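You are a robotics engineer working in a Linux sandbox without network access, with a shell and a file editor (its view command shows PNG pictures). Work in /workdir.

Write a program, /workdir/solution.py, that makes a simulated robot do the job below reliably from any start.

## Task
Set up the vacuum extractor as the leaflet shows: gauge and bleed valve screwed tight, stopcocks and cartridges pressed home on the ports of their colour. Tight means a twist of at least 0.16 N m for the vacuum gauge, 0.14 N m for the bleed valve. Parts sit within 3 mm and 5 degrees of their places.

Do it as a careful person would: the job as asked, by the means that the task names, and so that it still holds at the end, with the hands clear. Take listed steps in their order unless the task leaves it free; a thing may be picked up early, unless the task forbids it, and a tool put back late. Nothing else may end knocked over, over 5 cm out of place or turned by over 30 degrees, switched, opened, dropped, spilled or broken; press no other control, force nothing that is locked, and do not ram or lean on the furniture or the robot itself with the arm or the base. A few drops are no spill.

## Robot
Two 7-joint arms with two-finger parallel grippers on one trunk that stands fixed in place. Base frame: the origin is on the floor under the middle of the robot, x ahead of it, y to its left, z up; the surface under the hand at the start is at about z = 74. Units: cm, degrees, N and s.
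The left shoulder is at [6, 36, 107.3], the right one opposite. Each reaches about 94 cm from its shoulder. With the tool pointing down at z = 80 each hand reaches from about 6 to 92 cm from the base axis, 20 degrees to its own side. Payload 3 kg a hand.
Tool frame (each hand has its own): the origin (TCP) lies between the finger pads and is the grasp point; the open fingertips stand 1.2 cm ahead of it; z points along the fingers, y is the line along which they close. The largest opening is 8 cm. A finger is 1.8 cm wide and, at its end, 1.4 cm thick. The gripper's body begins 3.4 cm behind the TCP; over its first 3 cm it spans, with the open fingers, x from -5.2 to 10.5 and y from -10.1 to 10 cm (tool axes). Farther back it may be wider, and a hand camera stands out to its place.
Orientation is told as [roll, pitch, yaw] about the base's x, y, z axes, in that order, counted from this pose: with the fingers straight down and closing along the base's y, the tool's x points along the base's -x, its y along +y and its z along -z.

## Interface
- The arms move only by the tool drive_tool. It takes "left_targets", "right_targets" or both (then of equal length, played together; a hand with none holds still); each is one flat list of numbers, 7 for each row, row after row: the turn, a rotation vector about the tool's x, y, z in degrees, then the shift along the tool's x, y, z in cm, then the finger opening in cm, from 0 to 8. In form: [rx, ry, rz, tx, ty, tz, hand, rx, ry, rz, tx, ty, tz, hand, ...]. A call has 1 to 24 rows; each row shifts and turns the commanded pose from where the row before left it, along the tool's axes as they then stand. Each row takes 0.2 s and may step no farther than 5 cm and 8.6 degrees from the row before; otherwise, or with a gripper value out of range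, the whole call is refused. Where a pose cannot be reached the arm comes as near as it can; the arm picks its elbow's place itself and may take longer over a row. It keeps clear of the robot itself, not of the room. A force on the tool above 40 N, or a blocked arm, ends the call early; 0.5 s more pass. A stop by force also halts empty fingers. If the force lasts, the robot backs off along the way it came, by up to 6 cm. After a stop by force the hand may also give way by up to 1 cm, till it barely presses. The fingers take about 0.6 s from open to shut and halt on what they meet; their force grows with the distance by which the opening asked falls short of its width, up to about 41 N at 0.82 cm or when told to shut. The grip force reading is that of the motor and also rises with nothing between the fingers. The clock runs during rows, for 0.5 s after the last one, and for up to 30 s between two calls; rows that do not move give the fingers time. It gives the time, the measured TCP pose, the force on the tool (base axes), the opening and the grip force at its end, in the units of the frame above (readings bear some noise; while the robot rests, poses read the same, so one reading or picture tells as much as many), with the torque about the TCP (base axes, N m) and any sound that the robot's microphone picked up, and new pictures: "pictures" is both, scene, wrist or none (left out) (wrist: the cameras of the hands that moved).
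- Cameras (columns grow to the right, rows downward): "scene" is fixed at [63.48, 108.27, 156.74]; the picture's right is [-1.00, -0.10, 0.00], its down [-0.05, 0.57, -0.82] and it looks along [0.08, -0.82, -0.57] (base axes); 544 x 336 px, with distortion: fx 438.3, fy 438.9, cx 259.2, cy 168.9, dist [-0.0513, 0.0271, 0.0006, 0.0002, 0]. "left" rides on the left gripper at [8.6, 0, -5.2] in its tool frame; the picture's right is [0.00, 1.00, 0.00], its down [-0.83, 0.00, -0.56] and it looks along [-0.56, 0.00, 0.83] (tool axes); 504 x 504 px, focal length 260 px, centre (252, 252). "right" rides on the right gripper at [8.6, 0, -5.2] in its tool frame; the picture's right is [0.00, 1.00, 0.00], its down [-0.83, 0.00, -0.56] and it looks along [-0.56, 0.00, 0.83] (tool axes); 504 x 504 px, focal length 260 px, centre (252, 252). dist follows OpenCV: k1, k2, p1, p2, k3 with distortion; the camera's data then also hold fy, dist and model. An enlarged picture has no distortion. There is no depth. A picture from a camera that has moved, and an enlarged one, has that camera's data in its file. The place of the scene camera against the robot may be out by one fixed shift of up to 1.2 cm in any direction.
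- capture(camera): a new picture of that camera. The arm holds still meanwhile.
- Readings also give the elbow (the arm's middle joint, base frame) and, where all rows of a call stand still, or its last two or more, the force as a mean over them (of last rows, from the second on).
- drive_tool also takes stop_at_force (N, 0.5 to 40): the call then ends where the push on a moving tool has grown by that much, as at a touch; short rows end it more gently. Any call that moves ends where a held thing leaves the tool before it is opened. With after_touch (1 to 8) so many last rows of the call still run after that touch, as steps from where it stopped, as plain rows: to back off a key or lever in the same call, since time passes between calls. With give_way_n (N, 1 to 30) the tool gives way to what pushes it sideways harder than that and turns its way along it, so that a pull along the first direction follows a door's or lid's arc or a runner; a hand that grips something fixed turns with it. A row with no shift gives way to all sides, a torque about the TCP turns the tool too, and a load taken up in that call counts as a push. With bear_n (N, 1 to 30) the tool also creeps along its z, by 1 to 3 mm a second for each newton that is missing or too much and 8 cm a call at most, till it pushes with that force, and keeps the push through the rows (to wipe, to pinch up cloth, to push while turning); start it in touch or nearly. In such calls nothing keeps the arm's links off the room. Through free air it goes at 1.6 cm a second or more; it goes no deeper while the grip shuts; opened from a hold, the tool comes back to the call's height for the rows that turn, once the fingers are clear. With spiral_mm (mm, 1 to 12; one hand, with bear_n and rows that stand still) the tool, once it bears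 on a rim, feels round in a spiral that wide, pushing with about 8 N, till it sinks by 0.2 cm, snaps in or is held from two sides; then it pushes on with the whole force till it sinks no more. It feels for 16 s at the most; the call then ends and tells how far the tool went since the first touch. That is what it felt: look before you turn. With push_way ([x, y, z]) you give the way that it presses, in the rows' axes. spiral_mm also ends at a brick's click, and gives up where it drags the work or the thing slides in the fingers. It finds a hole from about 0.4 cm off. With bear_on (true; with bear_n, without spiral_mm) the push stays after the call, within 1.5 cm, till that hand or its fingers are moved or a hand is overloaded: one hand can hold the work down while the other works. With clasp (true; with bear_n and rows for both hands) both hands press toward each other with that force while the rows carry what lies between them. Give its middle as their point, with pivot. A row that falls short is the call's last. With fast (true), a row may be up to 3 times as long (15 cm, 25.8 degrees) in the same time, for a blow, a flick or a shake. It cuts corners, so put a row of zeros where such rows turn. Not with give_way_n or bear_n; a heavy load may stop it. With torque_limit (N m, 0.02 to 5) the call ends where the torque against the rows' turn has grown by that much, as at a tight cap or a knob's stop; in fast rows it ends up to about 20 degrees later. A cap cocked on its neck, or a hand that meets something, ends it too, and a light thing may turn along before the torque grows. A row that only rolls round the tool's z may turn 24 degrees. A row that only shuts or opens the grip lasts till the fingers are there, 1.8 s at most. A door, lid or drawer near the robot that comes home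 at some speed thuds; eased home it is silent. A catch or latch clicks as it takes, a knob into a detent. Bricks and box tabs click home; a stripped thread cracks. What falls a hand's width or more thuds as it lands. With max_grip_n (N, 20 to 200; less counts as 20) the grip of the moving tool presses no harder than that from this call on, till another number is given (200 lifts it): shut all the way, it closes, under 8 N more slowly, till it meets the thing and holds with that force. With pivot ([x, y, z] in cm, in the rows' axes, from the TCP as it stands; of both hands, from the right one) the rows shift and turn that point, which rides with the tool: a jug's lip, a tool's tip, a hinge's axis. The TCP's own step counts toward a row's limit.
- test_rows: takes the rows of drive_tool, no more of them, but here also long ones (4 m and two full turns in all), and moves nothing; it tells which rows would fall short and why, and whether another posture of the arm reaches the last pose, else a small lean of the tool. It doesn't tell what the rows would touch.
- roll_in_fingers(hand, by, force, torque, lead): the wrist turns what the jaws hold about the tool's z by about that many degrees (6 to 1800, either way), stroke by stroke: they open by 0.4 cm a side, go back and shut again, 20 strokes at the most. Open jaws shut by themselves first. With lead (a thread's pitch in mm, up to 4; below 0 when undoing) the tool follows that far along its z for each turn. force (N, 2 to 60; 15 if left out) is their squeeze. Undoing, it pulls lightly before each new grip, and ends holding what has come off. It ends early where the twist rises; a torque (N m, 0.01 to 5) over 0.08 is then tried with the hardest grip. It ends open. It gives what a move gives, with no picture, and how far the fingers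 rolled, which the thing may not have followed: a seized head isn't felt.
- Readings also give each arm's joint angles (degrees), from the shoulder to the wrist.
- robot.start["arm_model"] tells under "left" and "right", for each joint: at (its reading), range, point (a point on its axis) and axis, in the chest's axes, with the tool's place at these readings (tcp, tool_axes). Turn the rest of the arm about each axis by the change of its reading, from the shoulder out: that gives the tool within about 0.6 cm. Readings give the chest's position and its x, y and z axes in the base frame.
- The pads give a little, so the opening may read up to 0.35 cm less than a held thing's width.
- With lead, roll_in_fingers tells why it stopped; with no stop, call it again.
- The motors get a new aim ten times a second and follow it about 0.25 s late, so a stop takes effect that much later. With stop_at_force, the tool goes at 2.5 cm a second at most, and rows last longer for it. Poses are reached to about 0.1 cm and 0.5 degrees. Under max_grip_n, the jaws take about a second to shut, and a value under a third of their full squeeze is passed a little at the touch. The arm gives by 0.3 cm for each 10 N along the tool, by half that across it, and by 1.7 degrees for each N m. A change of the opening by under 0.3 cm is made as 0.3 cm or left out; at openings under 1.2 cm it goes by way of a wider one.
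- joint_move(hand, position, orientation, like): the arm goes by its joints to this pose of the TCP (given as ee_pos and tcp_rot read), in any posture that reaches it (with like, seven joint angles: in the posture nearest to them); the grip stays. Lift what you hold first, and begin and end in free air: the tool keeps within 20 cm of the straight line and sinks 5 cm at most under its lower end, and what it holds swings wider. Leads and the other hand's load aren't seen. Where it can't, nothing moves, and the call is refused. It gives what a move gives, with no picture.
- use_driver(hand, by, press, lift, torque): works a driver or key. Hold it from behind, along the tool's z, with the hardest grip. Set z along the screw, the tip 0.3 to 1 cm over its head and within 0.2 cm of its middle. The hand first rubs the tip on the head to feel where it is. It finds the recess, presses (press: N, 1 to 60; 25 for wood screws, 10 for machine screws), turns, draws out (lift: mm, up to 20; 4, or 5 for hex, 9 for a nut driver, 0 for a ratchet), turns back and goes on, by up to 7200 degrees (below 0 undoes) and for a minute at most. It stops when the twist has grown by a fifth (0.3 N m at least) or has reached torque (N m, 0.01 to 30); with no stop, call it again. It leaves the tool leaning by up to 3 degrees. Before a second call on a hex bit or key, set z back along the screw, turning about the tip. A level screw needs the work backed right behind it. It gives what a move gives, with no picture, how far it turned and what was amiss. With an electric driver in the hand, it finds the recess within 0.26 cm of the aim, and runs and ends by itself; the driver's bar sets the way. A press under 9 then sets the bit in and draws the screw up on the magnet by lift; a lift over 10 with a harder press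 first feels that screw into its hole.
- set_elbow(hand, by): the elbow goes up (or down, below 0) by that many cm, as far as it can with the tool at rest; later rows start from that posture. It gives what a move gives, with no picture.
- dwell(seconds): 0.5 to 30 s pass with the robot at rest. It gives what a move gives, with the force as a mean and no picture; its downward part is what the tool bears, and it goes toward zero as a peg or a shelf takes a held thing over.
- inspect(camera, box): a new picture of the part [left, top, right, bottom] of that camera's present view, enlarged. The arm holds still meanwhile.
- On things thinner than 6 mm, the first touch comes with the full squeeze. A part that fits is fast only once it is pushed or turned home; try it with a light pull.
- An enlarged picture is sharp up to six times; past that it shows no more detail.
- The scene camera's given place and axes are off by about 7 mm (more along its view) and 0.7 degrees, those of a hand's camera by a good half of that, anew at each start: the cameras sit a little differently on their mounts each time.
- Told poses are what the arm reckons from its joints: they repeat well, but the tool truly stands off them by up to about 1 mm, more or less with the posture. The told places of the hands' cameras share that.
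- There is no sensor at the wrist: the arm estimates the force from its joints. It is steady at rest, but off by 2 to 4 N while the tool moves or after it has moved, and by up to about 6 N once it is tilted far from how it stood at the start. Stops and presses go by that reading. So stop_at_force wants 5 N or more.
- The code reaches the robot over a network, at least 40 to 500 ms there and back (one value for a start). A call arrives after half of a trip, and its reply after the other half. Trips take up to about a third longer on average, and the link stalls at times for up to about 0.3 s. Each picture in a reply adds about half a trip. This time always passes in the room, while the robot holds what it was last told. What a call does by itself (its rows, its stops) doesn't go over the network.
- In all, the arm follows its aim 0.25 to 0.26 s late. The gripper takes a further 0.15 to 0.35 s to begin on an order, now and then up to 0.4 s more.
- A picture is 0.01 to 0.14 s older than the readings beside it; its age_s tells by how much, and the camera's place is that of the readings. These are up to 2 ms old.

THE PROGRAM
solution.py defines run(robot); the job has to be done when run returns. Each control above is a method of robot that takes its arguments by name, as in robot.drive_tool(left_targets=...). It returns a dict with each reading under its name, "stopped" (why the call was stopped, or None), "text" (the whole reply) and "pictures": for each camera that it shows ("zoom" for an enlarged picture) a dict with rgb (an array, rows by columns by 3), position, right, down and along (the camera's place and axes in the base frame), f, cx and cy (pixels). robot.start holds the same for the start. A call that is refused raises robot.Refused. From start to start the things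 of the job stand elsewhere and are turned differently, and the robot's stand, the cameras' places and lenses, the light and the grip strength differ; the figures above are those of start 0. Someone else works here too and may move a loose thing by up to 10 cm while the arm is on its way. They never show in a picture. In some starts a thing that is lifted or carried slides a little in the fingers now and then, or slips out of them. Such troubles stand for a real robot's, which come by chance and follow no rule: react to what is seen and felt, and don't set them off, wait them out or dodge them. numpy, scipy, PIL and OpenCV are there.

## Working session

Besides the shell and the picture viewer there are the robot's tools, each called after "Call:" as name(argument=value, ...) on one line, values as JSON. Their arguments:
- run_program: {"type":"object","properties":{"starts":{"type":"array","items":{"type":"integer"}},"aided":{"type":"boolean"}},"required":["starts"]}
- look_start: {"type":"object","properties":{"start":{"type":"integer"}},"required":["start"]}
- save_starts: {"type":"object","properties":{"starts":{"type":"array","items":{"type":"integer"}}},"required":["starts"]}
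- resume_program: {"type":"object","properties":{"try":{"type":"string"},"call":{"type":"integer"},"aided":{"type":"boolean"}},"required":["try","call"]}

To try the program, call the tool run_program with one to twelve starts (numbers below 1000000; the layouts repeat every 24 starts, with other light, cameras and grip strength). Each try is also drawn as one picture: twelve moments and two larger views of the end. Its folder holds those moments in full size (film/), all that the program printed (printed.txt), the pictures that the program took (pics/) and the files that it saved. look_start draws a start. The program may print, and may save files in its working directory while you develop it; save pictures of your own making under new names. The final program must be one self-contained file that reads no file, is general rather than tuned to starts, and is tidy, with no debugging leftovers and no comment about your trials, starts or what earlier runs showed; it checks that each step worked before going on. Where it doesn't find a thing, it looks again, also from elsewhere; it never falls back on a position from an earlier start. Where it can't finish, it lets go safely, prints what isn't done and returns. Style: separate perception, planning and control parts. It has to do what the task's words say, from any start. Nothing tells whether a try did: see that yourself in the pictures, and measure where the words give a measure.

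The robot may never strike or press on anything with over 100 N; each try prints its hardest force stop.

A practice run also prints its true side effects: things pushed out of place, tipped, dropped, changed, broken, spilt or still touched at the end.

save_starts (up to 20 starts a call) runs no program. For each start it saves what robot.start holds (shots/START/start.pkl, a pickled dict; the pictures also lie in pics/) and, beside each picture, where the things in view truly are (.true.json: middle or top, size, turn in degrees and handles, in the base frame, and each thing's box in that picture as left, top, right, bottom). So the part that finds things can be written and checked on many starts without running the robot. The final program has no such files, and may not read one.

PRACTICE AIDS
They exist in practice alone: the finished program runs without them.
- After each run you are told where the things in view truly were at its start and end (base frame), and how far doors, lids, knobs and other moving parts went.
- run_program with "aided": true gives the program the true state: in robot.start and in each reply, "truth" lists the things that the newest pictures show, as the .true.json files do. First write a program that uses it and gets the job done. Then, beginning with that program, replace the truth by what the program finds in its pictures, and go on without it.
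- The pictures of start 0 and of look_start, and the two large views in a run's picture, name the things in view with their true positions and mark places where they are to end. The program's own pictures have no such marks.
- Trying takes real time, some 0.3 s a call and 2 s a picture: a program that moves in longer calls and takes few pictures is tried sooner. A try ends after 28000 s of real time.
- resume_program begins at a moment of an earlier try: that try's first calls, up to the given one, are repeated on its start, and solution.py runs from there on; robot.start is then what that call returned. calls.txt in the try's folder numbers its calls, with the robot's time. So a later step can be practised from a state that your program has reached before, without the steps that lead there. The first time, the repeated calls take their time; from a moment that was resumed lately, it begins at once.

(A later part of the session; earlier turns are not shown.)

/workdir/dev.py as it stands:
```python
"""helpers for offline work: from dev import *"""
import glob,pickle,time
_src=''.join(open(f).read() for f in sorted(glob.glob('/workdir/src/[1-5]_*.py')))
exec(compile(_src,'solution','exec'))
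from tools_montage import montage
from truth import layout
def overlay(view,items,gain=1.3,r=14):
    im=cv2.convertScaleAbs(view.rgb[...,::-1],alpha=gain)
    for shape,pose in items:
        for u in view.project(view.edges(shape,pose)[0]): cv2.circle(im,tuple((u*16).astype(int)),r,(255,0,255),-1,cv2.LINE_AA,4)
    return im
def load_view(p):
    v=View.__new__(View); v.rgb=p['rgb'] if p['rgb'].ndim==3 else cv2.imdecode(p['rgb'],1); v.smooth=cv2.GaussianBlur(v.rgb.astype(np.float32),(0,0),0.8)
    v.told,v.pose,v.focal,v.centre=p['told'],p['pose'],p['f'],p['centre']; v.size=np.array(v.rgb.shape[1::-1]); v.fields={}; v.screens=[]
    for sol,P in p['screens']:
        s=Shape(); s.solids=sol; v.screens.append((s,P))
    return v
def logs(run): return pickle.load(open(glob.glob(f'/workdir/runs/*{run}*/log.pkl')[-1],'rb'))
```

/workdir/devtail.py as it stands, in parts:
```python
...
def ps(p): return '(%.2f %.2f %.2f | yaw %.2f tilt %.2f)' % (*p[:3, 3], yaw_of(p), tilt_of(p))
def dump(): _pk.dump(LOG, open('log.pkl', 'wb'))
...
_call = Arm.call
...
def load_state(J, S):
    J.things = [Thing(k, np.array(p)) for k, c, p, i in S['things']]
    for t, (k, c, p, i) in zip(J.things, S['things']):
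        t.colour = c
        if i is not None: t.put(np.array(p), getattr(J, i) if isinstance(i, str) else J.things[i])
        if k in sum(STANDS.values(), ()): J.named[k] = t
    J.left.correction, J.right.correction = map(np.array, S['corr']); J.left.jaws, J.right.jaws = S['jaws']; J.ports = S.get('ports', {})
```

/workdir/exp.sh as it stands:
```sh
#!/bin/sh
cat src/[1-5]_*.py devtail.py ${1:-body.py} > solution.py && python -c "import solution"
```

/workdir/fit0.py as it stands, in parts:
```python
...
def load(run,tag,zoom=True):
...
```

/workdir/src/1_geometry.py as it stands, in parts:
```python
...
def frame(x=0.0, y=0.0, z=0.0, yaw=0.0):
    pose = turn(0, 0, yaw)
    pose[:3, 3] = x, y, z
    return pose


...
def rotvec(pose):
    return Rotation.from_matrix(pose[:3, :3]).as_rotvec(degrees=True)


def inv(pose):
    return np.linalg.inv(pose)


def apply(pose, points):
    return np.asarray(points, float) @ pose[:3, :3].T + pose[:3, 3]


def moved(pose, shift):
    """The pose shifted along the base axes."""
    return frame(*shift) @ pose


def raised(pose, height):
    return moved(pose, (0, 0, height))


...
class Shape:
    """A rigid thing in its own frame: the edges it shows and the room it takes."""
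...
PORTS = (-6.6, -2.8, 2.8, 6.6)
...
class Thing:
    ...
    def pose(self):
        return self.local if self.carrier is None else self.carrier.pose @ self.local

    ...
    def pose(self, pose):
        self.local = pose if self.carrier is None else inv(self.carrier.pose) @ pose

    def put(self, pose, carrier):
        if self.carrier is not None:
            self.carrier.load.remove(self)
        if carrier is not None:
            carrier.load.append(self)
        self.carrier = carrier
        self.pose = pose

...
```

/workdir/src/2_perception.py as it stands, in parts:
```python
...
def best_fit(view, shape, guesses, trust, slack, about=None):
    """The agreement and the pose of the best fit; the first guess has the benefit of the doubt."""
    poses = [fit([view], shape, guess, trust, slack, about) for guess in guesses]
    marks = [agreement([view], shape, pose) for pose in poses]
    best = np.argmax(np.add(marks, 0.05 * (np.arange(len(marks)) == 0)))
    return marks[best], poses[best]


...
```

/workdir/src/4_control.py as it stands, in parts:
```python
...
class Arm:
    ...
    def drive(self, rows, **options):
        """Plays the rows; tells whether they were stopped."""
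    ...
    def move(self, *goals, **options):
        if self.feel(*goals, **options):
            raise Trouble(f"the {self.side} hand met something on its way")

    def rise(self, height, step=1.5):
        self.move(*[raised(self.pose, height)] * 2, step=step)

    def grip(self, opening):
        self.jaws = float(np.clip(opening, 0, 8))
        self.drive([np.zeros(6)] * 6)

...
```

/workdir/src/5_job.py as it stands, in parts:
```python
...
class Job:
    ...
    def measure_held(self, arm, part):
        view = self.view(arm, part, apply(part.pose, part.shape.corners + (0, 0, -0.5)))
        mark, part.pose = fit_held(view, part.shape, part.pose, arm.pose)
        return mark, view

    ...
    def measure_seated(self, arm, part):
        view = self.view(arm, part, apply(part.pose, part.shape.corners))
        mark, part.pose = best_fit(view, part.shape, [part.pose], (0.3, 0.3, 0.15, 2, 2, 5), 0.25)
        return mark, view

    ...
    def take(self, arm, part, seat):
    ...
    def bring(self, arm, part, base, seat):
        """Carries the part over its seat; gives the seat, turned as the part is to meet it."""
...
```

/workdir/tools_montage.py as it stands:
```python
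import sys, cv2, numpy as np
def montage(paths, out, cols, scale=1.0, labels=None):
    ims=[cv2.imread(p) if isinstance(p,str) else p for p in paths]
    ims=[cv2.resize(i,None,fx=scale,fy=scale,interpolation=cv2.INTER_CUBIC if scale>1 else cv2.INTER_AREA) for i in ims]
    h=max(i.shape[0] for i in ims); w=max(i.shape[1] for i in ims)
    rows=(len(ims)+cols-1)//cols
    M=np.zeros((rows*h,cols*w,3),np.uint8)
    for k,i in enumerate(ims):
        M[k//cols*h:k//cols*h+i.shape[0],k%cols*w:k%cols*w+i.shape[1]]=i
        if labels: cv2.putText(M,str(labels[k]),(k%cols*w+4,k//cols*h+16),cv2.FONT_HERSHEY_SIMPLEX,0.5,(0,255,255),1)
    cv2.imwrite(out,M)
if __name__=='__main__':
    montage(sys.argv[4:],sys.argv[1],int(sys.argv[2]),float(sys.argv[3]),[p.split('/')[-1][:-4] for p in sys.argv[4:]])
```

View /workdir/tmp/m.png

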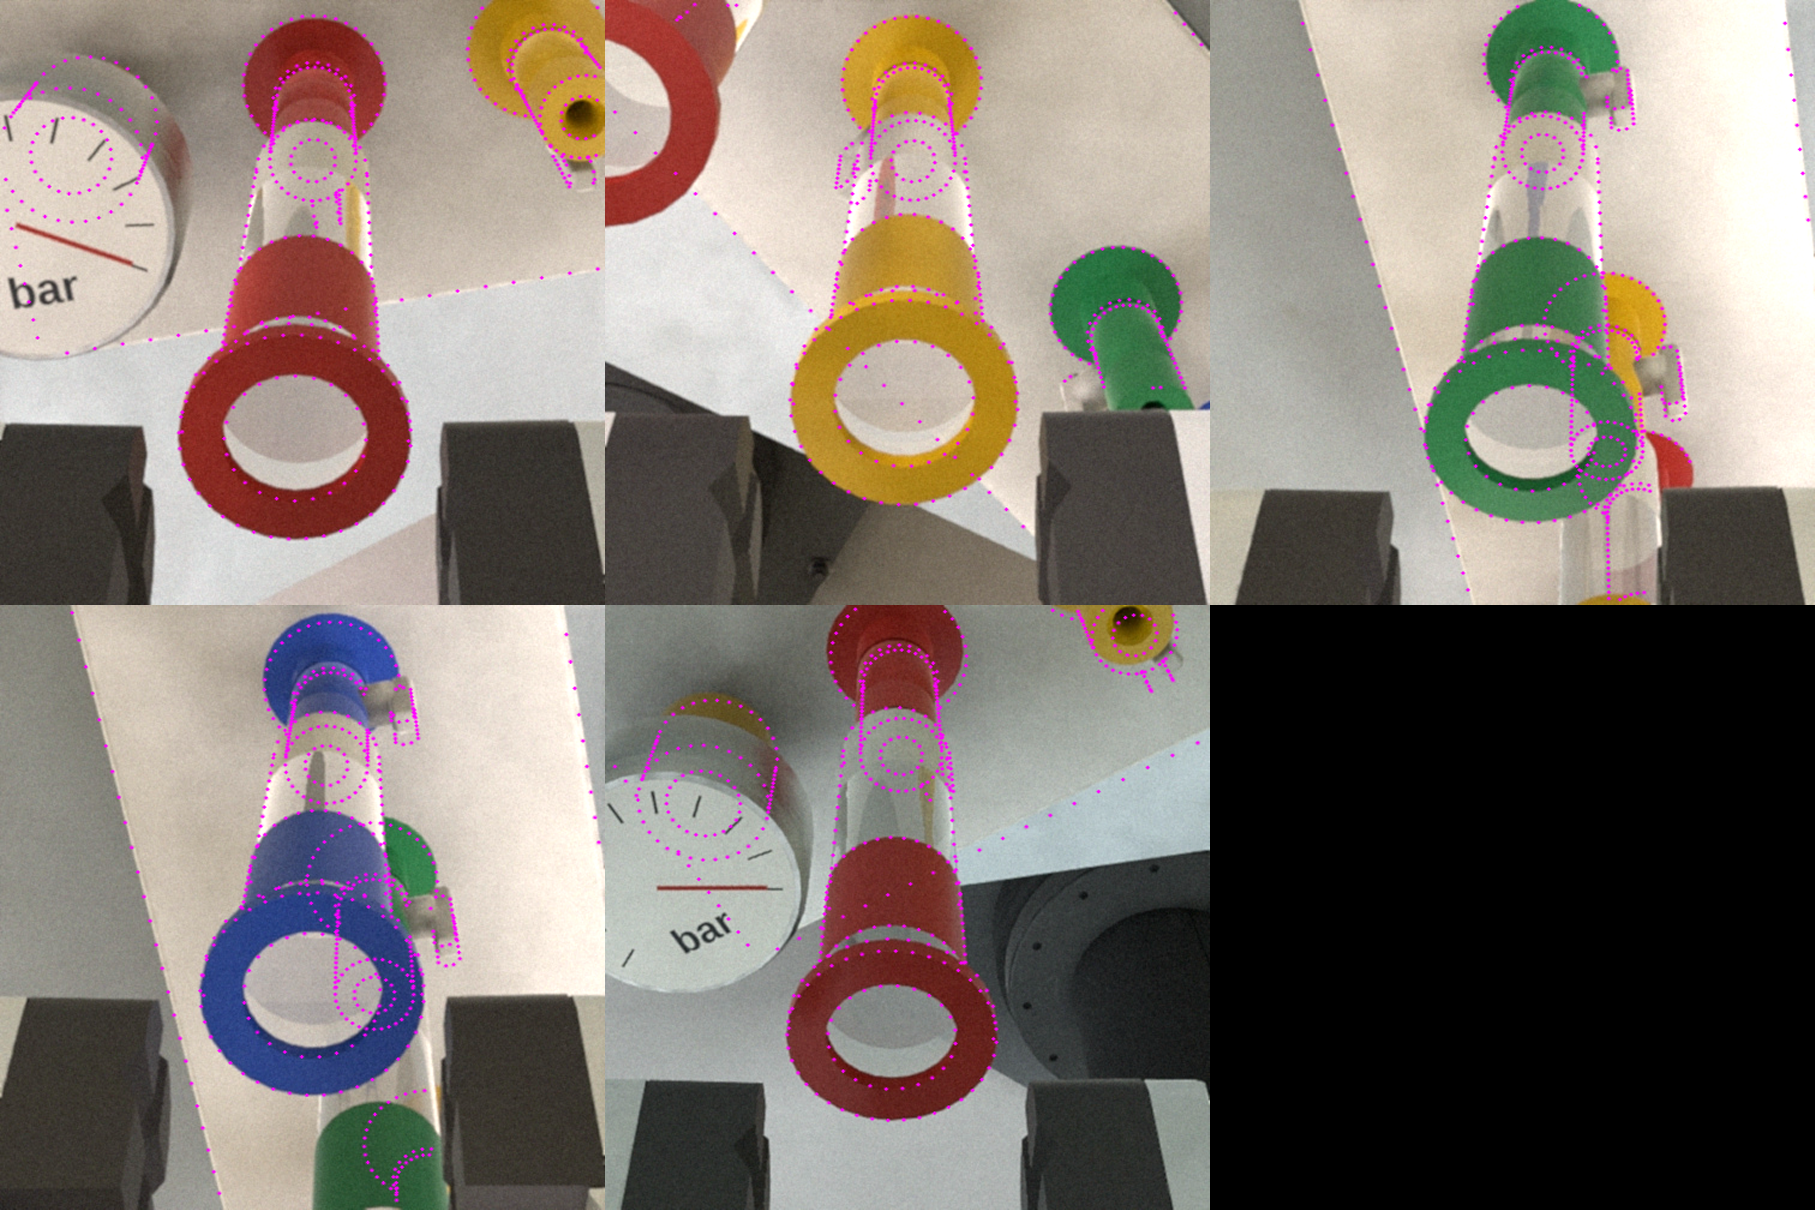

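```bash
cd /workdir && cat runs/016_start4/solution.py | sed -n '/^def run/,$p' | cut -c1-220 | head -50; python - <<'EOF'
import json,glob
f=sorted(glob.glob('shots/0/pics/*scene*.true.json')+glob.glob('shots/0/*scene*.true.json'))[0]
d=json.load(open(f))
for t in (d if isinstance(d,list) else d.get('things',d)): print(json.dumps(t)[:330])
EOF
cat truth.py; cat t_plan.py; cat t_tank.py
```

```text
def run(robot):
    J=Job(robot); L,R=J.left,J.right; load_state(J,STATE); N=J.named; lid=N['lid']; g=L.load[0]
    def screw(g,tq,name):
        g.put(raised(g.pose,-0.4),lid); print(tr(robot.capture(camera='left'),name))
        for i in range(4):
            r=L.call('roll_in_fingers',hand='left',by=1800,force=15,torque=tq,lead=1.0); say(L,'rolled'); print(r['fingers rolled'],r['strokes'],[k for k in r if not k.startswith(('left','right'))])
            if r['stopped']: break
        print(tr(robot.capture(camera='left'),name)); L.jaws=round(L.opening,1)
    try:
        screw(g,0.32,'gauge'); L.move(raised(L.pose,4))
        g=N['fitting holder'].load[0]; seat=frame(BOSSES['valve'],0,BOSS_TOP-STEM)
        J.take(L,g,lid.pose@seat); seat=J.bring(L,g,lid,seat); J.insert(L,g,lid,seat); say(L,'in'); print('   rel',ps(inv(lid.pose)@g.pose)); keep(J.view(L,g,apply(g.pose,g.shape.corners)),'in')
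        screw(g,0.12,'valve')
        L.move(tool_at(L.pose[:3,3],-40)); L.still(2); say(L,'open')
        L.grip(0); L.still(3); say(L,'shut')
        for i in range(16):
            r=L.call('drive_tool',left_targets=[0,0,2,0,0,0,0]+[0]*7)
            print(i,r['left_tcp_rot'],r['left_wrist_torque'],r['stopped'],tr(robot.capture(camera='left'),'valve'),[k for k in r if not k.startswith(('left','right'))])
        L.grip(4); L.move(raised(L.pose,4))
        g=[p for p in N['stopcock holder'].load if p.colour=='red'][0]; seat=frame(PORTS[0],0,SOCKET_TOP-LUER)
        J.take(R,g,lid.pose@seat); say(R,'held'); seat=J.bring(R,g,lid,seat); J.insert(R,g,lid,seat); say(R,'in'); print('   rel',ps(inv(lid.pose)@g.pose)); save_state(J); keep(J.view(R,g,apply(g.pose,g.shape.corners)),'
        for i in range(12):
            r=R.call('drive_tool',right_targets=[0,0,0,0,0,0.11,0]+[0]*7)
            print(i,r['right_ee_pos'],r['right_ft_force'],r['stopped'],tr(robot.capture(camera='right'),'red stop'),[(k,r[k]) for k in r if not k.startswith(('left','right','chest','text','pict','truth','time','stopped')
            if r['right_ft_force'][2]>32: break
        keep(J.view(R,g,apply(g.pose,g.shape.corners)),'pushed')
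    finally: dump()
{"name": "extractor tank", "centre": [70.6, 3.4, 79.8], "size": [24.4, 8.4, 11.7], "yaw": -91.0, "tilt": 0, "foot_top_z": [74.0, 85.7], "box": [248, 140, 284, 220]}
{"name": "collection rack", "centre": [58.7, 30.0, 79.0], "size": [23.0, 7.0, 10.1], "yaw": -90.0, "tilt": 0, "foot_top_z": [74.0, 84.1], "box": [290, 220, 321, 299]}
{"name": "collection tube", "centre": [85.8, 34.3, 79.3], "size": [1.6, 1.6, 9.7], "yaw": -120.0, "tilt": 0, "foot_top_z": [74.5, 84.2], "box": [189, 233, 198, 259]}
{"name": "collection tube", "centre": [83.5, 30.4, 79.3], "size": [1.6, 1.6, 9.7], "yaw": -120.0, "tilt": 0, "foot_top_z": [74.5, 84.2], "box": [202, 223, 210, 248]}
{"name": "collection tube", "centre": [81.2, 26.5, 79.3], "size": [1.6, 1.6, 9.7], "yaw": -120.0, "tilt": 0, "foot_top_z": [74.5, 84.2], "box": [215, 214, 222, 238]}
{"name": "collection tube", "centre": [79.0, 22.6, 79.3], "size": [1.6, 1.6, 9.7], "yaw": -120.0, "tilt": 0, "foot_top_z": [74.5, 84.2], "box": [226, 205, 233, 228]}
{"name": "extractor lid", "centre": [63.3, -29.2, 76.6], "size": [24.4, 8.4, 5.2], "yaw": -83.0, "tilt": 0, "foot_top_z": [74.0, 79.2], "box": [281, 113, 311, 158]}
{"name": "vacuum gauge", "centre": [68.9, 35.7, 76.5], "size": [4.0, 4.0, 3.9], "yaw": -78.0, "tilt": 0, "foot_top_z": [74.6, 78.5], "box": [255, 257, 272, 274]}
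{"name": "bleed valve", "centre": [70.2, 29.9, 76.4], "size": [2.6, 2.6, 3.7], "yaw": -78.0, "tilt": 0, "foot_top_z": [74.6, 78.3], "box": [255, 242, 265, 256]}
{"name": "red stopcock", "centre": [74.2, -26.9, 76.3], "size": [1.2, 2.0, 3.5], "yaw": -90.0, "tilt": 0, "foot_top_z": [74.6, 78.1], "box": [261, 131, 267, 140]}
{"name": "yellow stopcock", "centre": [74.2, -17.9, 76.3], "size": [1.2, 2.0, 3.5], "yaw": -90.0, "tilt": 0, "foot_top_z": [74.6, 78.1], "box": [258, 145, 264, 153]}
{"name": "green stopcock", "centre": [74.2, -31.4, 76.3], "size": [1.2, 2.0, 3.5], "yaw": -90.0, "tilt": 0, "foot_top_z": [74.6, 78.1], "box": [262, 125, 268, 133]}
{"name": "blue stopcock", "centre": [74.2, -22.4, 76.3], "size": [1.2, 2.0, 3.5], "yaw": -90.0, "tilt": 0, "foot_top_z": [74.6, 78.1], "box": [260, 138, 265, 146]}
{"name": "red extraction cartridge", "centre": [83.2, -18.5, 78.2], "size": [2.1, 2.1, 7.4], "yaw": -80.0, "tilt": 0, "foot_top_z": [74.5, 81.9], "box": [232, 132, 239, 141]}
{"name": "yellow extraction cartridge", "centre": [84.8, -27.3, 78.2], "size": [2.1, 2.1, 7.4], "yaw": -80.0, "tilt": 0, "foot_top_z": [74.5, 81.9], "box": [231, 120, 237, 128]}
{"name": "green extraction cartridge", "centre": [82.4, -14.1, 78.2], "size": [2.1, 2.1, 7.4], "yaw": -80.0, "tilt": 0, "foot_top_z": [74.5, 81.9], "box": [233, 139, 239, 153]}
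import json,pickle,numpy as np
def things(s):
    T={}
    for c in ['scene','left','right']:
        for t in json.load(open(f'/workdir/shots/{s}/pics/000_{c}.true.json'))['things']:
            T.setdefault(t['name'],{})[tuple(t['centre'])]=t
    return {k:list(v.values()) for k,v in T.items()}
def at(t,x,y=0):
    a=np.radians(t['yaw']); return np.array(t['centre'][:2])+x*np.array([np.cos(a),np.sin(a)])+y*np.array([-np.sin(a),np.cos(a)])
def layout(s):
    T=things(s); g=lambda n:T[n][0]
    P=lambda p,t:(float(p[0]),float(p[1]),t['yaw'])
    tb=T['collection tube']
    return dict(tank=P(at(g('extractor tank'),0),g('extractor tank')),rack=P(at(g('collection rack'),0),g('collection rack')),lid=P(at(g('extractor lid'),0),g('extractor lid')),
      tubes=P(np.mean([at(t,0) for t in tb],0),tb[0]),fittings=P(at(g('vacuum gauge'),3),g('vacuum gauge')),
      stopcocks=P(np.mean([at(g(c+' stopcock'),0,.4) for c in('red','green','blue','yellow')],0),g('red stopcock')),
      cartridges=P((at(g('green extraction cartridge'),0)+at(g('yellow extraction cartridge'),0))/2,g('red extraction cartridge')))
from dev import *
names=dict(rack='rack',lid='lid',tubes='tube holder',fittings='fitting holder',stopcocks='stopcock holder',cartridges='cartridge holder',tank='tank')
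for s in range(24):
    B={names[k]:Thing(names[k],frame(v[0],v[1],74,v[2])) for k,v in layout(s).items()}
    for n,st in STOCK.items():
        for k,a in st: Thing(k,B[n].pose@frame(*a),B[n])
    roots=list(B.values()); tank=B['tank']; tank.pose=frame(60,7,74,-90)
    rack,lid=B['rack'],B['lid']; rack.put(tank.pose@frame(0,0,.6),tank)
    allt=lambda p:[t for r in roots if r.carrier is None for t in r.family if t is not p]
    out=[]; t0=time.time()
    def do(p,seat,car,side):
        try:
            h=plan_pick(p,seat,side,allt(p)); c,tl=plan_place(p.kind,inv(h),seat,side,allt(p))
            out.append('%s%d/%d(%.1f,%.1f)'%(p.kind[0],split(p.pose@h,side)[3],np.linalg.norm(split(p.pose@h,side)[:3]),reach_margin(p.pose@h,side),clearance(apply(p.pose@h,hand_shape(WIDTH[p.kind]+.9).skin()),allt(p))))
        except Trouble: out.append(p.kind+' FAIL')
        p.put(seat,car)
    for p,x in zip(list(B['tube holder'].load),PORTS): do(p,rack.pose@frame(x,0,.4),rack,'left')
    lid.put(tank.pose@frame(0,0,9.2),tank)
    for p in list(B['fitting holder'].load): do(p,lid.pose@frame(BOSSES[p.kind],0,4.15),lid,'left')
    L=list(B['stopcock holder'].load)
    for i,x in zip((2,0,3,1),PORTS): do(L[i],lid.pose@frame(x,0,3.65),lid,'right')
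    L=list(B['cartridge holder'].load)
    for i,x in zip((1,3,0,2),PORTS): do(L[i],lid.pose@frame(x,0,6.4),lid,'right')
    print(s,' '.join(out),'%.0fs'%(time.time()-t0))
from dev import *
names=dict(rack='rack',lid='lid',tubes='tube holder',fittings='fitting holder',stopcocks='stopcock holder',cartridges='cartridge holder',tank='tank')
for s in range(24):
    B={names[k]:Thing(names[k],frame(v[0],v[1],74,v[2])) for k,v in layout(s).items()}
    for n,st in STOCK.items():
        for k,a in st: Thing(k,B[n].pose@frame(*a),B[n])
    tank=B['tank']; out=[]; t0=time.time()
    for stage in (0,1):
        P=plan_tank(tank,[p for t in B.values() for p in t.family if p not in tank.family],B['stopcock holder'].load)
        m=min(reach_margin(tool_at(apply(P, (x, 0, 22)), -60 * SIGN[side]), side) for side, x in (("right", PORTS[0]), ("left", BOSSES["valve"])))
        out.append('(%.0f %.0f %.0f) d%.1f m%.1f'%(P[0,3],P[1,3],yaw_of(P),apart(P,tank.pose)[0],m)); tank.pose=P
        B['rack'].put(P,tank)
    print(s,out,'%.1f'%(time.time()-t0))
```

```bash
cd /workdir && cat > st2py.py <<'EOF'
import pickle,sys,numpy as np
S=pickle.load(open(sys.argv[1],'rb'))
print('STATE =',repr(dict(things=[(k,c,p.tolist(),i) for k,c,p,i in S['things']],corr=[c.tolist() for c in S['corr']],jaws=S['jaws'],ports=S.get('ports',{}))))
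EOF
python st2py.py runs/017_start2/state18.pkl > tmp/e1.py; cat >> tmp/e1.py <<'EOF'
def tr(r,name): return [t for t in r['truth'] if name in t['name']]
def dither(robot,R,name,n=14):
    rng=np.random.default_rng(0); home=R.pose; out=[]
    for i in range(n):
        R.move(moved(home,rng.uniform(-.3,.3,3)+(0,0,.3)),step=1); R.drive([np.zeros(6)])
        r=robot.capture(camera='right'); t=tr(r,name)
        if t: out.append(np.r_[apply(inv(R.pose),t[0]['centre']),t[0]['tilt']])
    R.move(home); return np.mean(out,0).round(3),np.std(out,0).round(3),len(out)
def run(robot):
    J=Job(robot); R=J.right; load_state(J,STATE); N=J.named; lid=N['lid']
    try:
        p=[t for t in J.things if (t.kind,t.colour)==('cartridge','red')][0]; seat=frame(PORTS[0],0,6.5)
        J.take(R,p,lid.pose@seat); nominal=p.local.copy()
        seat=J.bring(R,p,lid,seat)
        print('nominal centre',apply(nominal,(0,0,3.7)).round(3),'measured',apply(p.local,(0,0,3.7)).round(3),'tips',nominal[:3,3].round(3),p.local[:3,3].round(3))
        print('truth',dither(robot,R,'red extraction'))
        r=robot.capture(camera='right'); print([(t['name'],t['centre'],t['yaw'],t['tilt']) for t in r['truth'] if 'lid' in t['name'] or 'stopcock' in t['name']], ps(lid.pose))
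        goal=lid.pose@seat@inv(p.local)
        f=goal[:3,0]*(1,1,0); f/=np.linalg.norm(f); s=goal[:3,1]
        for name,ax in (('fwd',f),('side',s)):
            for d in (-.4,.4,-.3,.3,-.22,.22,-.15,.15,-.08,.08,0):
                g=moved(goal,ax*d); R.move(*[raised(g,1.1)]*3); R.heard=''
                _call(R,'drive_tool',right_targets=[0]*7); a=(R.pose-goal)[:3,3]
                rows=[np.r_[0,0,0,-0.2*R.pose[2,:3]]]*4
                st=_call(R,'drive_tool',right_targets=[float(v) for r in rows for v in (*r,0)],stop_at_force=6)
                e=(R.pose-goal)[:3,3]
                print(name,d,'from %.2f %.2f'%(a@f,a@s),'end %.2f %.2f z %.2f'%(e@f,e@s,e[2]),'stop' if st else 'free',R.readings['right_ft_force'],R.heard)
                R.move(raised(R.pose,1.1-e[2]))
        J.measure_held(R,p)
    except Exception: print(_tb.format_exc()[-900:])
    finally: dump()
EOF
./exp.sh tmp/e1.py; sed -n '254,258p' runs/017_start2/calls.txt
```

```text
254 717.5 s inspect
255 720.7 s drive_tool
256 721.1 s inspect
257 727.2 s drive_tool
258 727.6 s inspect
```

Call:
resume_program(try="017_start2", call=256, aided=true)

```text
start 2: the program ran to its end; ended at 899 s after 145 calls; force stops 0; side effects: vm cartridge red is still touched; picture: runs/018_start2/film.png
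truly, at the start (base frame, cm): extractor tank middle [76.0, 5.0, 79.8], turned -115.0 degrees; collection rack middle [60.4, 33.6, 79.0], turned -76.0 degrees; collection tube middle [80.1, 40.6, 79.3], turned -75.0 degrees; collection tube middle [81.2, 36.2, 79.3], turned -75.0 degrees; collection tube middle [82.3, 31.9, 79.3], turned -75.0 degrees; collection tube middle [83.5, 27.5, 79.3], turned -75.0 degrees; extractor lid middle [64.5, -24.3, 76.6], turned -94.0 degrees; vacuum gauge middle [70.1, 28.2, 76.5], turned -86.0 degrees; bleed valve middle [70.6, 22.2, 76.4], turned -86.0 degrees; red stopcock middle [74.6, -20.0, 76.3], turned -93.0 degrees; yellow stopcock middle [75.1, -11.0, 76.3], turned -93.0 degrees; green stopcock middle [74.4, -24.5, 76.3], turned -93.0 degrees; blue stopcock middle [74.9, -15.5, 76.3], turned -93.0 degrees; red extraction cartridge middle [84.1, -16.7, 78.2], turned -68.0 degrees; yellow extraction cartridge middle [87.5, -25.1, 78.2], turned -68.0 degrees; green extraction cartridge middle [82.3, -12.6, 78.2], turned -68.0 degrees
truly, at the end (base frame, cm): extractor tank middle [65.8, 3.1, 79.8], turned -110.0 degrees; collection rack middle [65.9, 3.0, 80.0], turned -110.0 degrees; collection tube middle [67.0, 5.6, 80.2], turned -91.0 degrees; collection tube middle [65.0, 0.3, 80.2], turned -91.0 degrees; collection tube middle [68.2, 9.2, 80.2], turned -81.0 degrees; collection tube middle [63.6, -3.2, 80.2], turned -81.0 degrees; extractor lid middle [65.8, 3.1, 85.9], turned -110.0 degrees; vacuum gauge middle [69.4, 12.9, 89.4], turned -111.0 degrees; bleed valve middle [62.1, -6.6, 89.3], turned 90.0 degrees; red stopcock middle [67.7, 9.5, 88.7], turned -110.0 degrees; yellow stopcock middle [66.4,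 5.9, 88.7], turned -109.0 degrees; green stopcock middle [64.4, 0.6, 88.7], turned -110.0 degrees; blue stopcock middle [63.1, -2.9, 88.7], turned -110.0 degrees; red extraction cartridge middle [68.1, 9.4, 94.4], turned -61.0 degrees; yellow extraction cartridge middle [87.5, -25.1, 78.2], turned -68.0 degrees; green extraction cartridge middle [82.3, -12.6, 78.2], turned -68.0 degrees
nge [ 0.02  0.02 -0.01] rot [ 0.02 -0.03 -0.04]
  [3] measure_held red cartridge 0.64 (67.96 9.31 92.56 | yaw -60.79 tilt 0.74) change [ 0.02 -0.02 -0.08] rot [ 0.17 -0.55  0.55]
  [4] measure_seat lid 0.59 (65.78 3.18 83.31 | yaw -110.52 tilt 0.01) change [-0.01 -0.02 -0.  ] rot [-0.01 -0.   -0.04]
nominal centre [-0.839 -0.005  2.232] measured [-7.840e-01  1.000e-03  2.169e+00] tips [-2.092 -0.008  5.714] [-2.07  -0.025  5.638]
truth (array([-0.876,  0.005,  2.283,  0.   ]), array([0.032, 0.035, 0.02 , 0.   ]), 14)
[('extractor lid', [65.8, 3.2, 85.9], -110.0, 0), ('red stopcock', [67.7, 9.5, 88.7], -110.0, 0), ('yellow stopcock', [66.4, 5.9, 88.7], -109.0, 0), ('green stopcock', [64.5, 0.7, 88.7], -110.0, 0), ('blue stopcock', [63.1, -2.9, 88.7], -110.0, 0)] (65.78 3.18 83.31 | yaw -110.52 tilt 0.01)
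fwd -0.4 from -0.40 -0.07 end -0.40 -0.07 z 0.75 free [-2.5, 0.0, 5.9] 
fwd 0.4 from 0.43 0.08 end 0.40 0.06 z 0.74 stop [-1.0, 0.2, 1.4] 
fwd -0.3 from -0.32 -0.01 end -0.32 -0.01 z 0.71 stop [-0.3, -0.4, 0.0] 
fwd 0.3 from 0.26 0.04 end 0.27 0.02 z 0.72 stop [1.1, 0.0, 0.9] 
fwd -0.22 from -0.21 0.02 end -0.20 0.02 z 0.73 stop [-0.2, -0.4, 0.9] 
fwd 0.22 from 0.19 -0.01 end 0.19 -0.01 z 0.55 free [-1.1, 0.6, 2.8] 
fwd -0.15 from -0.10 -0.00 end -0.09 -0.01 z 0.70 stop [-1.3, 0.7, 0.1] 
fwd 0.15 from 0.19 0.01 end 0.18 -0.02 z 0.50 free [-1.4, -1.4, 6.0] 
fwd -0.08 from -0.04 0.03 end -0.06 0.01 z 0.72 stop [-0.7, -0.2, 0.6] 
fwd 0.08 from 0.11 0.05 end 0.11 -0.00 z 0.55 free [-1.4, -1.4, 4.3] 
fwd 0 from 0.00 -0.01 end 0.04 0.01 z 0.53 free [-1.3, -0.8, 4.9] 
side -0.4 from -0.04 -0.41 end -0.03 -0.46 z 0.69 free [-0.6, -0.9, 5.0] 
side 0.4 from 0.00 0.47 end 0.03 0.47 z 0.70 stop [0.4, -1.1, 0.2] 
side -0.3 from -0.06 -0.26 end 0.00 -0.33 z 0.72 stop [-0.3, -0.1, 1.5] 
side 0.3 from -0.04 0.34 end -0.05 0.32 z 0.70 stop [0.9, -1.1, 0.6] 
side -0.22 from -0.01 -0.16 end 0.01 -0.10 z 0.68 stop [1.6, -2.9, 2.0] 
side 0.22 from -0.05 0.27 end -0.06 0.28 z 0.72 stop [1.5, 0.0, 2.2] 
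side -0.15 from 0.01 -0.08 end 0.02 -0.06 z 0.70 stop [0.3, -0.8, 2.5] 
side 0.15 from 0.09 0.14 end 0.07 0.09 z 0.54 free [-0.2, 0.2, 4.4] 
side -0.08 from 0.00 -0.05 end -0.03 -0.12 z 0.72 stop [-0.9, -0.8, 0.6] 
side 0.08 from 0.03 0.12 end 0.05 0.10 z 0.53 free [-2.4, -1.8, 3.8] 
side 0 from 0.06 -0.00 end 0.07 -0.01 z 0.54 free [-1.3, -2.3, 4.5] 
  [5] measure_held red cartridge 0.65 (68.09 9.30 90.76 | yaw -60.28 tilt 0.78) change [-0.01  0.04 -0.  ] rot [-0.08 -0.41 -0.27]
```

```bash
cd /workdir && python st2py.py runs/017_start2/state18.pkl > tmp/e1.py; cat >> tmp/e1.py <<'EOF'
def run(robot):
    J=Job(robot); R=J.right; load_state(J,STATE); N=J.named; lid=N['lid']
    try:
      for colour,x,off in (('red',PORTS[0],0.11),('yellow',PORTS[1],0.0),('green',PORTS[2],0.18)):
        p=[t for t in J.things if (t.kind,t.colour)==('cartridge',colour)][0]; seat=frame(x,0,6.5)
        J.take(R,p,lid.pose@seat); nominal=p.local.copy()
        seat=J.bring(R,p,lid,seat)
        goal=lid.pose@seat@inv(p.local)
        f=goal[:3,0]*(1,1,0); f/=np.linalg.norm(f); s=goal[:3,1]
        g=moved(goal,f*off+s*0.02); R.move(*[raised(g,1.1)]*3); R.heard=''
        for i in range(16):
            st=_call(R,'drive_tool',right_targets=[float(v) for v in (0,0,0,*(-0.15*R.pose[2,:3]),0)]+[0]*7)
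            e=(R.pose-goal)[:3,3]; F=np.array(R.readings['right_ft_force'])
            print(i,'%.2f %.2f z %.2f'%(e@f,e@s,e[2]),'F %.1f %.1f %.1f'%(F@f,F@s,F[2]),R.heard)
            R.readings.pop('heard',None)
            if F[2]>24: break
        p.put(lid.pose@seat,lid); R.grip(2.25); R.rise(4); J.measure_seated(R,p)
    except Exception: print(_tb.format_exc()[-900:])
    finally: dump()
EOF
./exp.sh tmp/e1.py
```

```text
(no output)
```

Call:
resume_program(try="017_start2", call=256)

```text
start 2: the program ran to its end; ended at 873 s after 96 calls; force stops 0; side effects: none; picture: runs/019_start2/film.png
truly, at the start (base frame, cm): extractor tank middle [76.0, 5.0, 79.8], turned -115.0 degrees; collection rack middle [60.4, 33.6, 79.0], turned -76.0 degrees; collection tube middle [80.1, 40.6, 79.3], turned -75.0 degrees; collection tube middle [81.2, 36.2, 79.3], turned -75.0 degrees; collection tube middle [82.3, 31.9, 79.3], turned -75.0 degrees; collection tube middle [83.5, 27.5, 79.3], turned -75.0 degrees; extractor lid middle [64.5, -24.3, 76.6], turned -94.0 degrees; vacuum gauge middle [70.1, 28.2, 76.5], turned -86.0 degrees; bleed valve middle [70.6, 22.2, 76.4], turned -86.0 degrees; red stopcock middle [74.6, -20.0, 76.3], turned -93.0 degrees; yellow stopcock middle [75.1, -11.0, 76.3], turned -93.0 degrees; green stopcock middle [74.4, -24.5, 76.3], turned -93.0 degrees; blue stopcock middle [74.9, -15.5, 76.3], turned -93.0 degrees; red extraction cartridge middle [84.1, -16.7, 78.2], turned -68.0 degrees; yellow extraction cartridge middle [87.5, -25.1, 78.2], turned -68.0 degrees; green extraction cartridge middle [82.3, -12.6, 78.2], turned -68.0 degrees
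truly, at the end (base frame, cm): extractor tank middle [65.8, 3.1, 79.8], turned -110.0 degrees; collection rack middle [65.9, 3.0, 80.0], turned -110.0 degrees; collection tube middle [67.0, 5.6, 80.2], turned -91.0 degrees; collection tube middle [65.0, 0.3, 80.2], turned -91.0 degrees; collection tube middle [68.2, 9.2, 80.2], turned -81.0 degrees; extractor lid middle [65.9, 3.1, 85.9], turned -110.0 degrees; vacuum gauge middle [69.5, 12.9, 89.4], turned -111.0 degrees; bleed valve middle [62.2, -6.6, 89.3], turned 90.0 degrees; red stopcock middle [67.8, 9.4, 88.7], turned -110.0 degrees; yellow stopcock middle [66.5, 5.9, 88.7], turned -109.0 degrees; green stopcock middle [64.5, 0.6, 88.7], turned -110.0 degrees; blue stopcock middle [63.2, -2.9, 88.7], turned -110.0 degrees; red extraction cartridge middle [68.2, 9.3, 93.2], turned -60.0 degrees; yellow extraction cartridge middle [66.8, 5.7, 93.2], turned -10.0 degrees; green extraction cartridge middle [64.9, 0.5, 93.2], turned 180.0 degrees; blue extraction cartridge middle [85.7, -20.9, 78.2], turned -68.0 degrees
.01] rot [ 0.01  0.07 -0.  ]
  [8] locate tank 0.66 (65.85 3.14 74.01 | yaw -110.69 tilt 0.08) change [0.01 0.02 0.04] rot [-0.01 -0.09 -0.13]
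  [9] measure_held yellow cartridge 0.67 (66.70 5.87 92.46 | yaw -10.46 tilt 0.84) change [-0.02 -0.01 -0.09] rot [-0.03 -0.69 -0.15]
  [10] measure_seat lid 0.60 (65.80 3.19 83.32 | yaw -110.51 tilt 0.09) change [ 0.01 -0.01  0.01] rot [ 0.01 -0.02  0.11]
0 -0.02 0.04 z 0.98 F 0.1 0.8 2.2 
1 -0.03 0.03 z 0.83 F 0.2 0.9 2.1 
2 -0.00 0.03 z 0.68 F 0.7 0.6 2.9 
3 -0.00 0.03 z 0.57 F 0.6 0.8 3.7 
4 0.00 0.02 z 0.54 F 0.4 1.0 5.2 
5 -0.03 0.02 z 0.51 F 0.2 1.1 7.2 
6 -0.00 0.03 z 0.40 F 0.5 0.9 7.5 
7 -0.01 0.04 z 0.34 F -0.1 1.2 9.6 
8 -0.02 0.01 z 0.27 F -0.5 1.2 11.5 
9 0.00 0.04 z -0.13 F 0.0 0.6 5.9 snap
10 0.01 0.03 z -0.15 F -0.7 0.8 8.1 snap
11 0.01 0.03 z -0.16 F -1.2 0.8 9.8 snap
12 0.01 0.03 z -0.18 F -1.9 1.2 13.1 snap
13 0.02 0.03 z -0.18 F -2.3 1.3 15.0 snap
14 0.02 0.03 z -0.19 F -2.6 1.3 16.4 snap
15 0.04 0.02 z -0.20 F -3.3 1.5 19.5 snap
  [11] measure_seated yellow cartridge 0.76 (66.86 5.77 89.74 | yaw -10.52 tilt 0.44) change [ 0.08 -0.03 -0.08] rot [-0.23  0.27 -0.  ]
  [12] locate cartridge holder 0.63 (84.88 -18.81 74.01 | yaw -67.73 tilt 0.03) change [-0.02 -0.03 -0.01] rot [-0.02  0.01  0.05]
  [13] measure green cartridge 0.65 (82.35 -12.57 74.54 | yaw -67.73 tilt 0.16) change [0.02 0.03 0.01] rot [-0.04  0.14 -0.  ]
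  [14] locate tank 0.62 (65.86 3.07 74.03 | yaw -110.63 tilt 0.03) change [0.06 0.03 0.02] rot [0.03 0.11 0.06]
  [15] measure_held green cartridge 0.66 (64.75 0.47 92.57 | yaw -179.55 tilt 1.08) change [ 0.01  0.07 -0.04] rot [-0.36 -0.83 -0.64]
  [16] measure_seat lid 0.72 (65.79 3.11 83.34 | yaw -110.54 tilt 0.03) change [-0.   -0.01 -0.01] rot [ 0.    0.   -0.08]
0 0.23 0.05 z 1.01 F 1.0 -0.1 -1.1 
1 0.26 0.07 z 0.87 F 0.9 -0.3 -1.3 
2 0.23 0.07 z 0.72 F 0.9 -0.3 -1.2 
3 0.20 0.04 z 0.59 F 0.4 0.1 0.3 
4 0.19 0.04 z 0.51 F 0.9 0.1 1.7 
5 0.18 0.04 z 0.46 F 1.5 0.2 4.2 
6 0.17 0.06 z 0.35 F 1.9 0.5 5.2 
7 0.16 0.06 z 0.31 F 2.4 0.7 6.3 
8 0.17 0.03 z 0.24 F 2.7 1.0 7.6 
9 0.16 0.03 z -0.13 F 1.2 1.5 3.2 snap
10 0.16 0.02 z -0.20 F 2.5 1.1 6.1 snap
11 0.17 0.04 z -0.22 F 2.2 0.3 7.8 snap
12 0.16 0.01 z -0.23 F 2.7 2.2 10.1 snap
13 0.14 0.01 z -0.24 F 4.6 1.8 14.3 snap
14 0.16 0.02 z -0.25 F 3.0 1.7 15.1 snap
15 0.15 0.06 z -0.25 F 3.8 1.9 18.4 snap
  [17] measure_seated green cartridge 0.37 (64.76 0.39 89.87 | yaw 179.46 tilt 0.06) change [0.04 0.1  0.03] rot [-0.03  0.02  0.  ]
```

```bash
cd /workdir && grep -v "locate" runs/019_start2/printed.txt | cut -c1-170
```

```text
  [1] measure red cartridge 0.60 (84.08 -16.72 74.54 | yaw -67.80 tilt 0.12) change [-0.01  0.04  0.01] rot [ 0.06  0.11 -0.  ]
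  [3] measure_held red cartridge 0.65 (68.22 9.40 92.56 | yaw -60.82 tilt 0.38) change [ 0.04  0.02 -0.05] rot [ 0.1  -0.49  0.26]
  [4] measure_seat lid 0.60 (65.78 3.20 83.28 | yaw -110.49 tilt 0.02) change [-0.01 -0.02 -0.  ] rot [-0.    0.   -0.01]
0 0.11 0.05 z 1.00 F -1.1 0.1 1.0 
1 0.11 0.02 z 0.81 F -1.3 0.4 1.0 
2 0.08 0.03 z 0.73 F -1.8 0.5 1.3 
3 0.08 0.02 z 0.62 F -1.1 0.6 3.3 
4 0.08 0.02 z 0.58 F -1.2 0.8 4.5 
5 0.08 0.04 z 0.54 F -1.2 1.1 6.1 
6 0.08 0.02 z 0.48 F -1.3 0.5 6.5 
7 0.10 0.03 z 0.35 F -1.3 1.5 8.4 
8 0.09 0.02 z 0.31 F -2.0 0.9 9.9 
9 0.05 0.01 z -0.11 F -1.6 0.4 6.4 snap
10 0.05 0.01 z -0.12 F -1.7 1.0 7.7 snap
11 0.06 0.03 z -0.13 F -2.1 0.0 8.9 snap
12 0.05 0.01 z -0.15 F -1.8 2.0 12.1 snap
13 0.06 0.02 z -0.16 F -2.4 1.2 13.6 snap
14 0.05 -0.00 z -0.16 F -2.0 2.7 15.2 snap
15 0.07 0.01 z -0.17 F -2.7 2.6 18.1 snap
  [5] measure_seated red cartridge 0.78 (68.16 9.32 89.68 | yaw -60.49 tilt 0.38) change [ 0.08  0.03 -0.1 ] rot [-0.08  0.36  0.  ]
  [7] measure yellow cartridge 0.62 (87.49 -25.06 74.55 | yaw -67.78 tilt 0.07) change [0.01 0.02 0.01] rot [ 0.01  0.07 -0.  ]
  [9] measure_held yellow cartridge 0.67 (66.70 5.87 92.46 | yaw -10.46 tilt 0.84) change [-0.02 -0.01 -0.09] rot [-0.03 -0.69 -0.15]
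  [10] measure_seat lid 0.60 (65.80 3.19 83.32 | yaw -110.51 tilt 0.09) change [ 0.01 -0.01  0.01] rot [ 0.01 -0.02  0.11]
0 -0.02 0.04 z 0.98 F 0.1 0.8 2.2 
1 -0.03 0.03 z 0.83 F 0.2 0.9 2.1 
2 -0.00 0.03 z 0.68 F 0.7 0.6 2.9 
3 -0.00 0.03 z 0.57 F 0.6 0.8 3.7 
4 0.00 0.02 z 0.54 F 0.4 1.0 5.2 
5 -0.03 0.02 z 0.51 F 0.2 1.1 7.2 
6 -0.00 0.03 z 0.40 F 0.5 0.9 7.5 
7 -0.01 0.04 z 0.34 F -0.1 1.2 9.6 
8 -0.02 0.01 z 0.27 F -0.5 1.2 11.5 
9 0.00 0.04 z -0.13 F 0.0 0.6 5.9 snap
10 0.01 0.03 z -0.15 F -0.7 0.8 8.1 snap
11 0.01 0.03 z -0.16 F -1.2 0.8 9.8 snap
12 0.01 0.03 z -0.18 F -1.9 1.2 13.1 snap
13 0.02 0.03 z -0.18 F -2.3 1.3 15.0 snap
14 0.02 0.03 z -0.19 F -2.6 1.3 16.4 snap
15 0.04 0.02 z -0.20 F -3.3 1.5 19.5 snap
  [11] measure_seated yellow cartridge 0.76 (66.86 5.77 89.74 | yaw -10.52 tilt 0.44) change [ 0.08 -0.03 -0.08] rot [-0.23  0.27 -0.  ]
  [13] measure green cartridge 0.65 (82.35 -12.57 74.54 | yaw -67.73 tilt 0.16) change [0.02 0.03 0.01] rot [-0.04  0.14 -0.  ]
  [15] measure_held green cartridge 0.66 (64.75 0.47 92.57 | yaw -179.55 tilt 1.08) change [ 0.01  0.07 -0.04] rot [-0.36 -0.83 -0.64]
  [16] measure_seat lid 0.72 (65.79 3.11 83.34 | yaw -110.54 tilt 0.03) change [-0.   -0.01 -0.01] rot [ 0.    0.   -0.08]
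0 0.23 0.05 z 1.01 F 1.0 -0.1 -1.1 
1 0.26 0.07 z 0.87 F 0.9 -0.3 -1.3 
2 0.23 0.07 z 0.72 F 0.9 -0.3 -1.2 
3 0.20 0.04 z 0.59 F 0.4 0.1 0.3 
4 0.19 0.04 z 0.51 F 0.9 0.1 1.7 
5 0.18 0.04 z 0.46 F 1.5 0.2 4.2 
6 0.17 0.06 z 0.35 F 1.9 0.5 5.2 
7 0.16 0.06 z 0.31 F 2.4 0.7 6.3 
8 0.17 0.03 z 0.24 F 2.7 1.0 7.6 
9 0.16 0.03 z -0.13 F 1.2 1.5 3.2 snap
10 0.16 0.02 z -0.20 F 2.5 1.1 6.1 snap
11 0.17 0.04 z -0.22 F 2.2 0.3 7.8 snap
12 0.16 0.01 z -0.23 F 2.7 2.2 10.1 snap
13 0.14 0.01 z -0.24 F 4.6 1.8 14.3 snap
14 0.16 0.02 z -0.25 F 3.0 1.7 15.1 snap
15 0.15 0.06 z -0.25 F 3.8 1.9 18.4 snap
  [17] measure_seated green cartridge 0.37 (64.76 0.39 89.87 | yaw 179.46 tilt 0.06) change [0.04 0.1  0.03] rot [-0.03  0.02  0.  ]
```

```bash
cd /workdir
cat > tmp/a2.py <<'EOF'
from dev import *
import sys
runs=['017_start0','017_start1','017_start2','017_start3','019_start2']
LL=[logs(r) for r in runs]
def scaled(fn,k):
    r0,p0=Shape.ring,Shape.pillar
    Shape.ring=lambda s,x,y,z,r,c=24: r0(s,x,y,z,r*k,c); Shape.pillar=lambda s,x,y,r,a,b: p0(s,x,y,r*k,a,b)
    try: return fn()
    finally: Shape.ring,Shape.pillar=r0,p0
for kind,fn in (('stopcock',stopcock_shape),('cartridge',cartridge_shape),('tube',tube_shape),('gauge',gauge_shape),('valve',valve_shape)):
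    E=[]
    for L in LL:
        for i,p in enumerate(L):
            if p['tag'].startswith('measure_held') and p['tag'].endswith(kind) and not any(q['tag']==p['tag'] for q in L[max(0,i-3):i]): E.append((load_view(p),p['before'],p['tool']))
    for k in (1,1.01,1.02):
        sh=scaled(fn,k); out=[]
        for v,b,tool in E:
            m,P=best_fit(v,sh,[b],(0.15,0.05,0.15,0.5,2,1.5),0.15,tool)
            d=inv(tool); out.append(np.r_[m,(d@P-d@b)[:3,3],rotvec(d@P@inv(b)@tool)])
        print(kind,len(E),k,np.mean(out,0).round(3),np.std(out,0).round(2))
EOF
PYTHONPATH=. python tmp/a2.py
```

```text
Traceback (most recent call last):
  File "/workdir/tmp/a2.py", line 1, in <module>
    from dev import *
  File "/workdir/dev.py", line 4, in <module>
    exec(compile(_src,'solution','exec'))
    ~~~~^^^^^^^^^^^^^^^^^^^^^^^^^^^^^^^^^
  File "solution", line 9, in <module>
    for shape,pose in items:
    ^^^^^^
ModuleNotFoundError: No module named 'cv2'
```

```bash
cd /workdir && python tmp/a2.py
```

```text
stopcock 10 1 [ 0.597 -0.045 -0.004 -0.035 -0.012 -1.147  0.021] [0.09 0.04 0.04 0.02 0.25 0.32 0.23]
stopcock 10 1.01 [ 0.6   -0.067 -0.002 -0.017 -0.037 -1.068  0.039] [0.09 0.04 0.04 0.02 0.28 0.26 0.26]
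stopcock 10 1.02 [ 5.950e-01 -9.100e-02 -1.000e-03  2.000e-03 -6.200e-02 -1.012e+00
  5.500e-02] [0.08 0.04 0.04 0.02 0.31 0.25 0.25]
cartridge 8 1 [ 0.651 -0.005  0.018 -0.07   0.024 -0.661  0.129] [0.03 0.02 0.05 0.02 0.18 0.15 0.44]
cartridge 8 1.01 [ 0.652 -0.036  0.02  -0.036  0.007 -0.467  0.08 ] [0.03 0.02 0.05 0.01 0.18 0.12 0.43]
cartridge 8 1.02 [ 0.649 -0.069  0.02  -0.002 -0.006 -0.283  0.044] [0.03 0.03 0.05 0.01 0.19 0.11 0.43]
tube 16 1 [ 0.681 -0.007  0.015 -0.012  0.015 -0.055 -0.033] [0.09 0.05 0.03 0.03 0.21 0.21 0.19]
tube 16 1.01 [ 0.687 -0.046  0.014  0.018  0.02  -0.024 -0.017] [0.09 0.04 0.03 0.03 0.21 0.16 0.21]
tube 16 1.02 [ 0.683 -0.081  0.015  0.048  0.01   0.039 -0.013] [0.09 0.04 0.03 0.04 0.21 0.16 0.21]
gauge 4 1 [ 0.651  0.03   0.003 -0.004  0.096  0.081  0.019] [0.03 0.03 0.04 0.01 0.15 0.08 0.02]
gauge 4 1.01 [ 0.595  0.077  0.001 -0.015  0.062  0.469  0.006] [0.03 0.07 0.03 0.03 0.07 0.13 0.01]
gauge 4 1.02 [ 0.576  0.079 -0.003 -0.008  0.089  0.729 -0.001] [0.03 0.05 0.03 0.03 0.13 0.16 0.02]
valve 3 1 [ 0.462  0.087  0.024 -0.032 -0.011  1.462  0.007] [0.03 0.02 0.08 0.01 0.18 0.06 0.02]
valve 3 1.01 [ 0.459  0.071  0.025 -0.024 -0.058  1.554  0.016] [0.04 0.03 0.08 0.01 0.15 0.07 0.03]
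valve 3 1.02 [ 0.442  0.051  0.025 -0.016 -0.081  1.606  0.021] [0.04 0.03 0.08 0.01 0.14 0.11 0.04]
```

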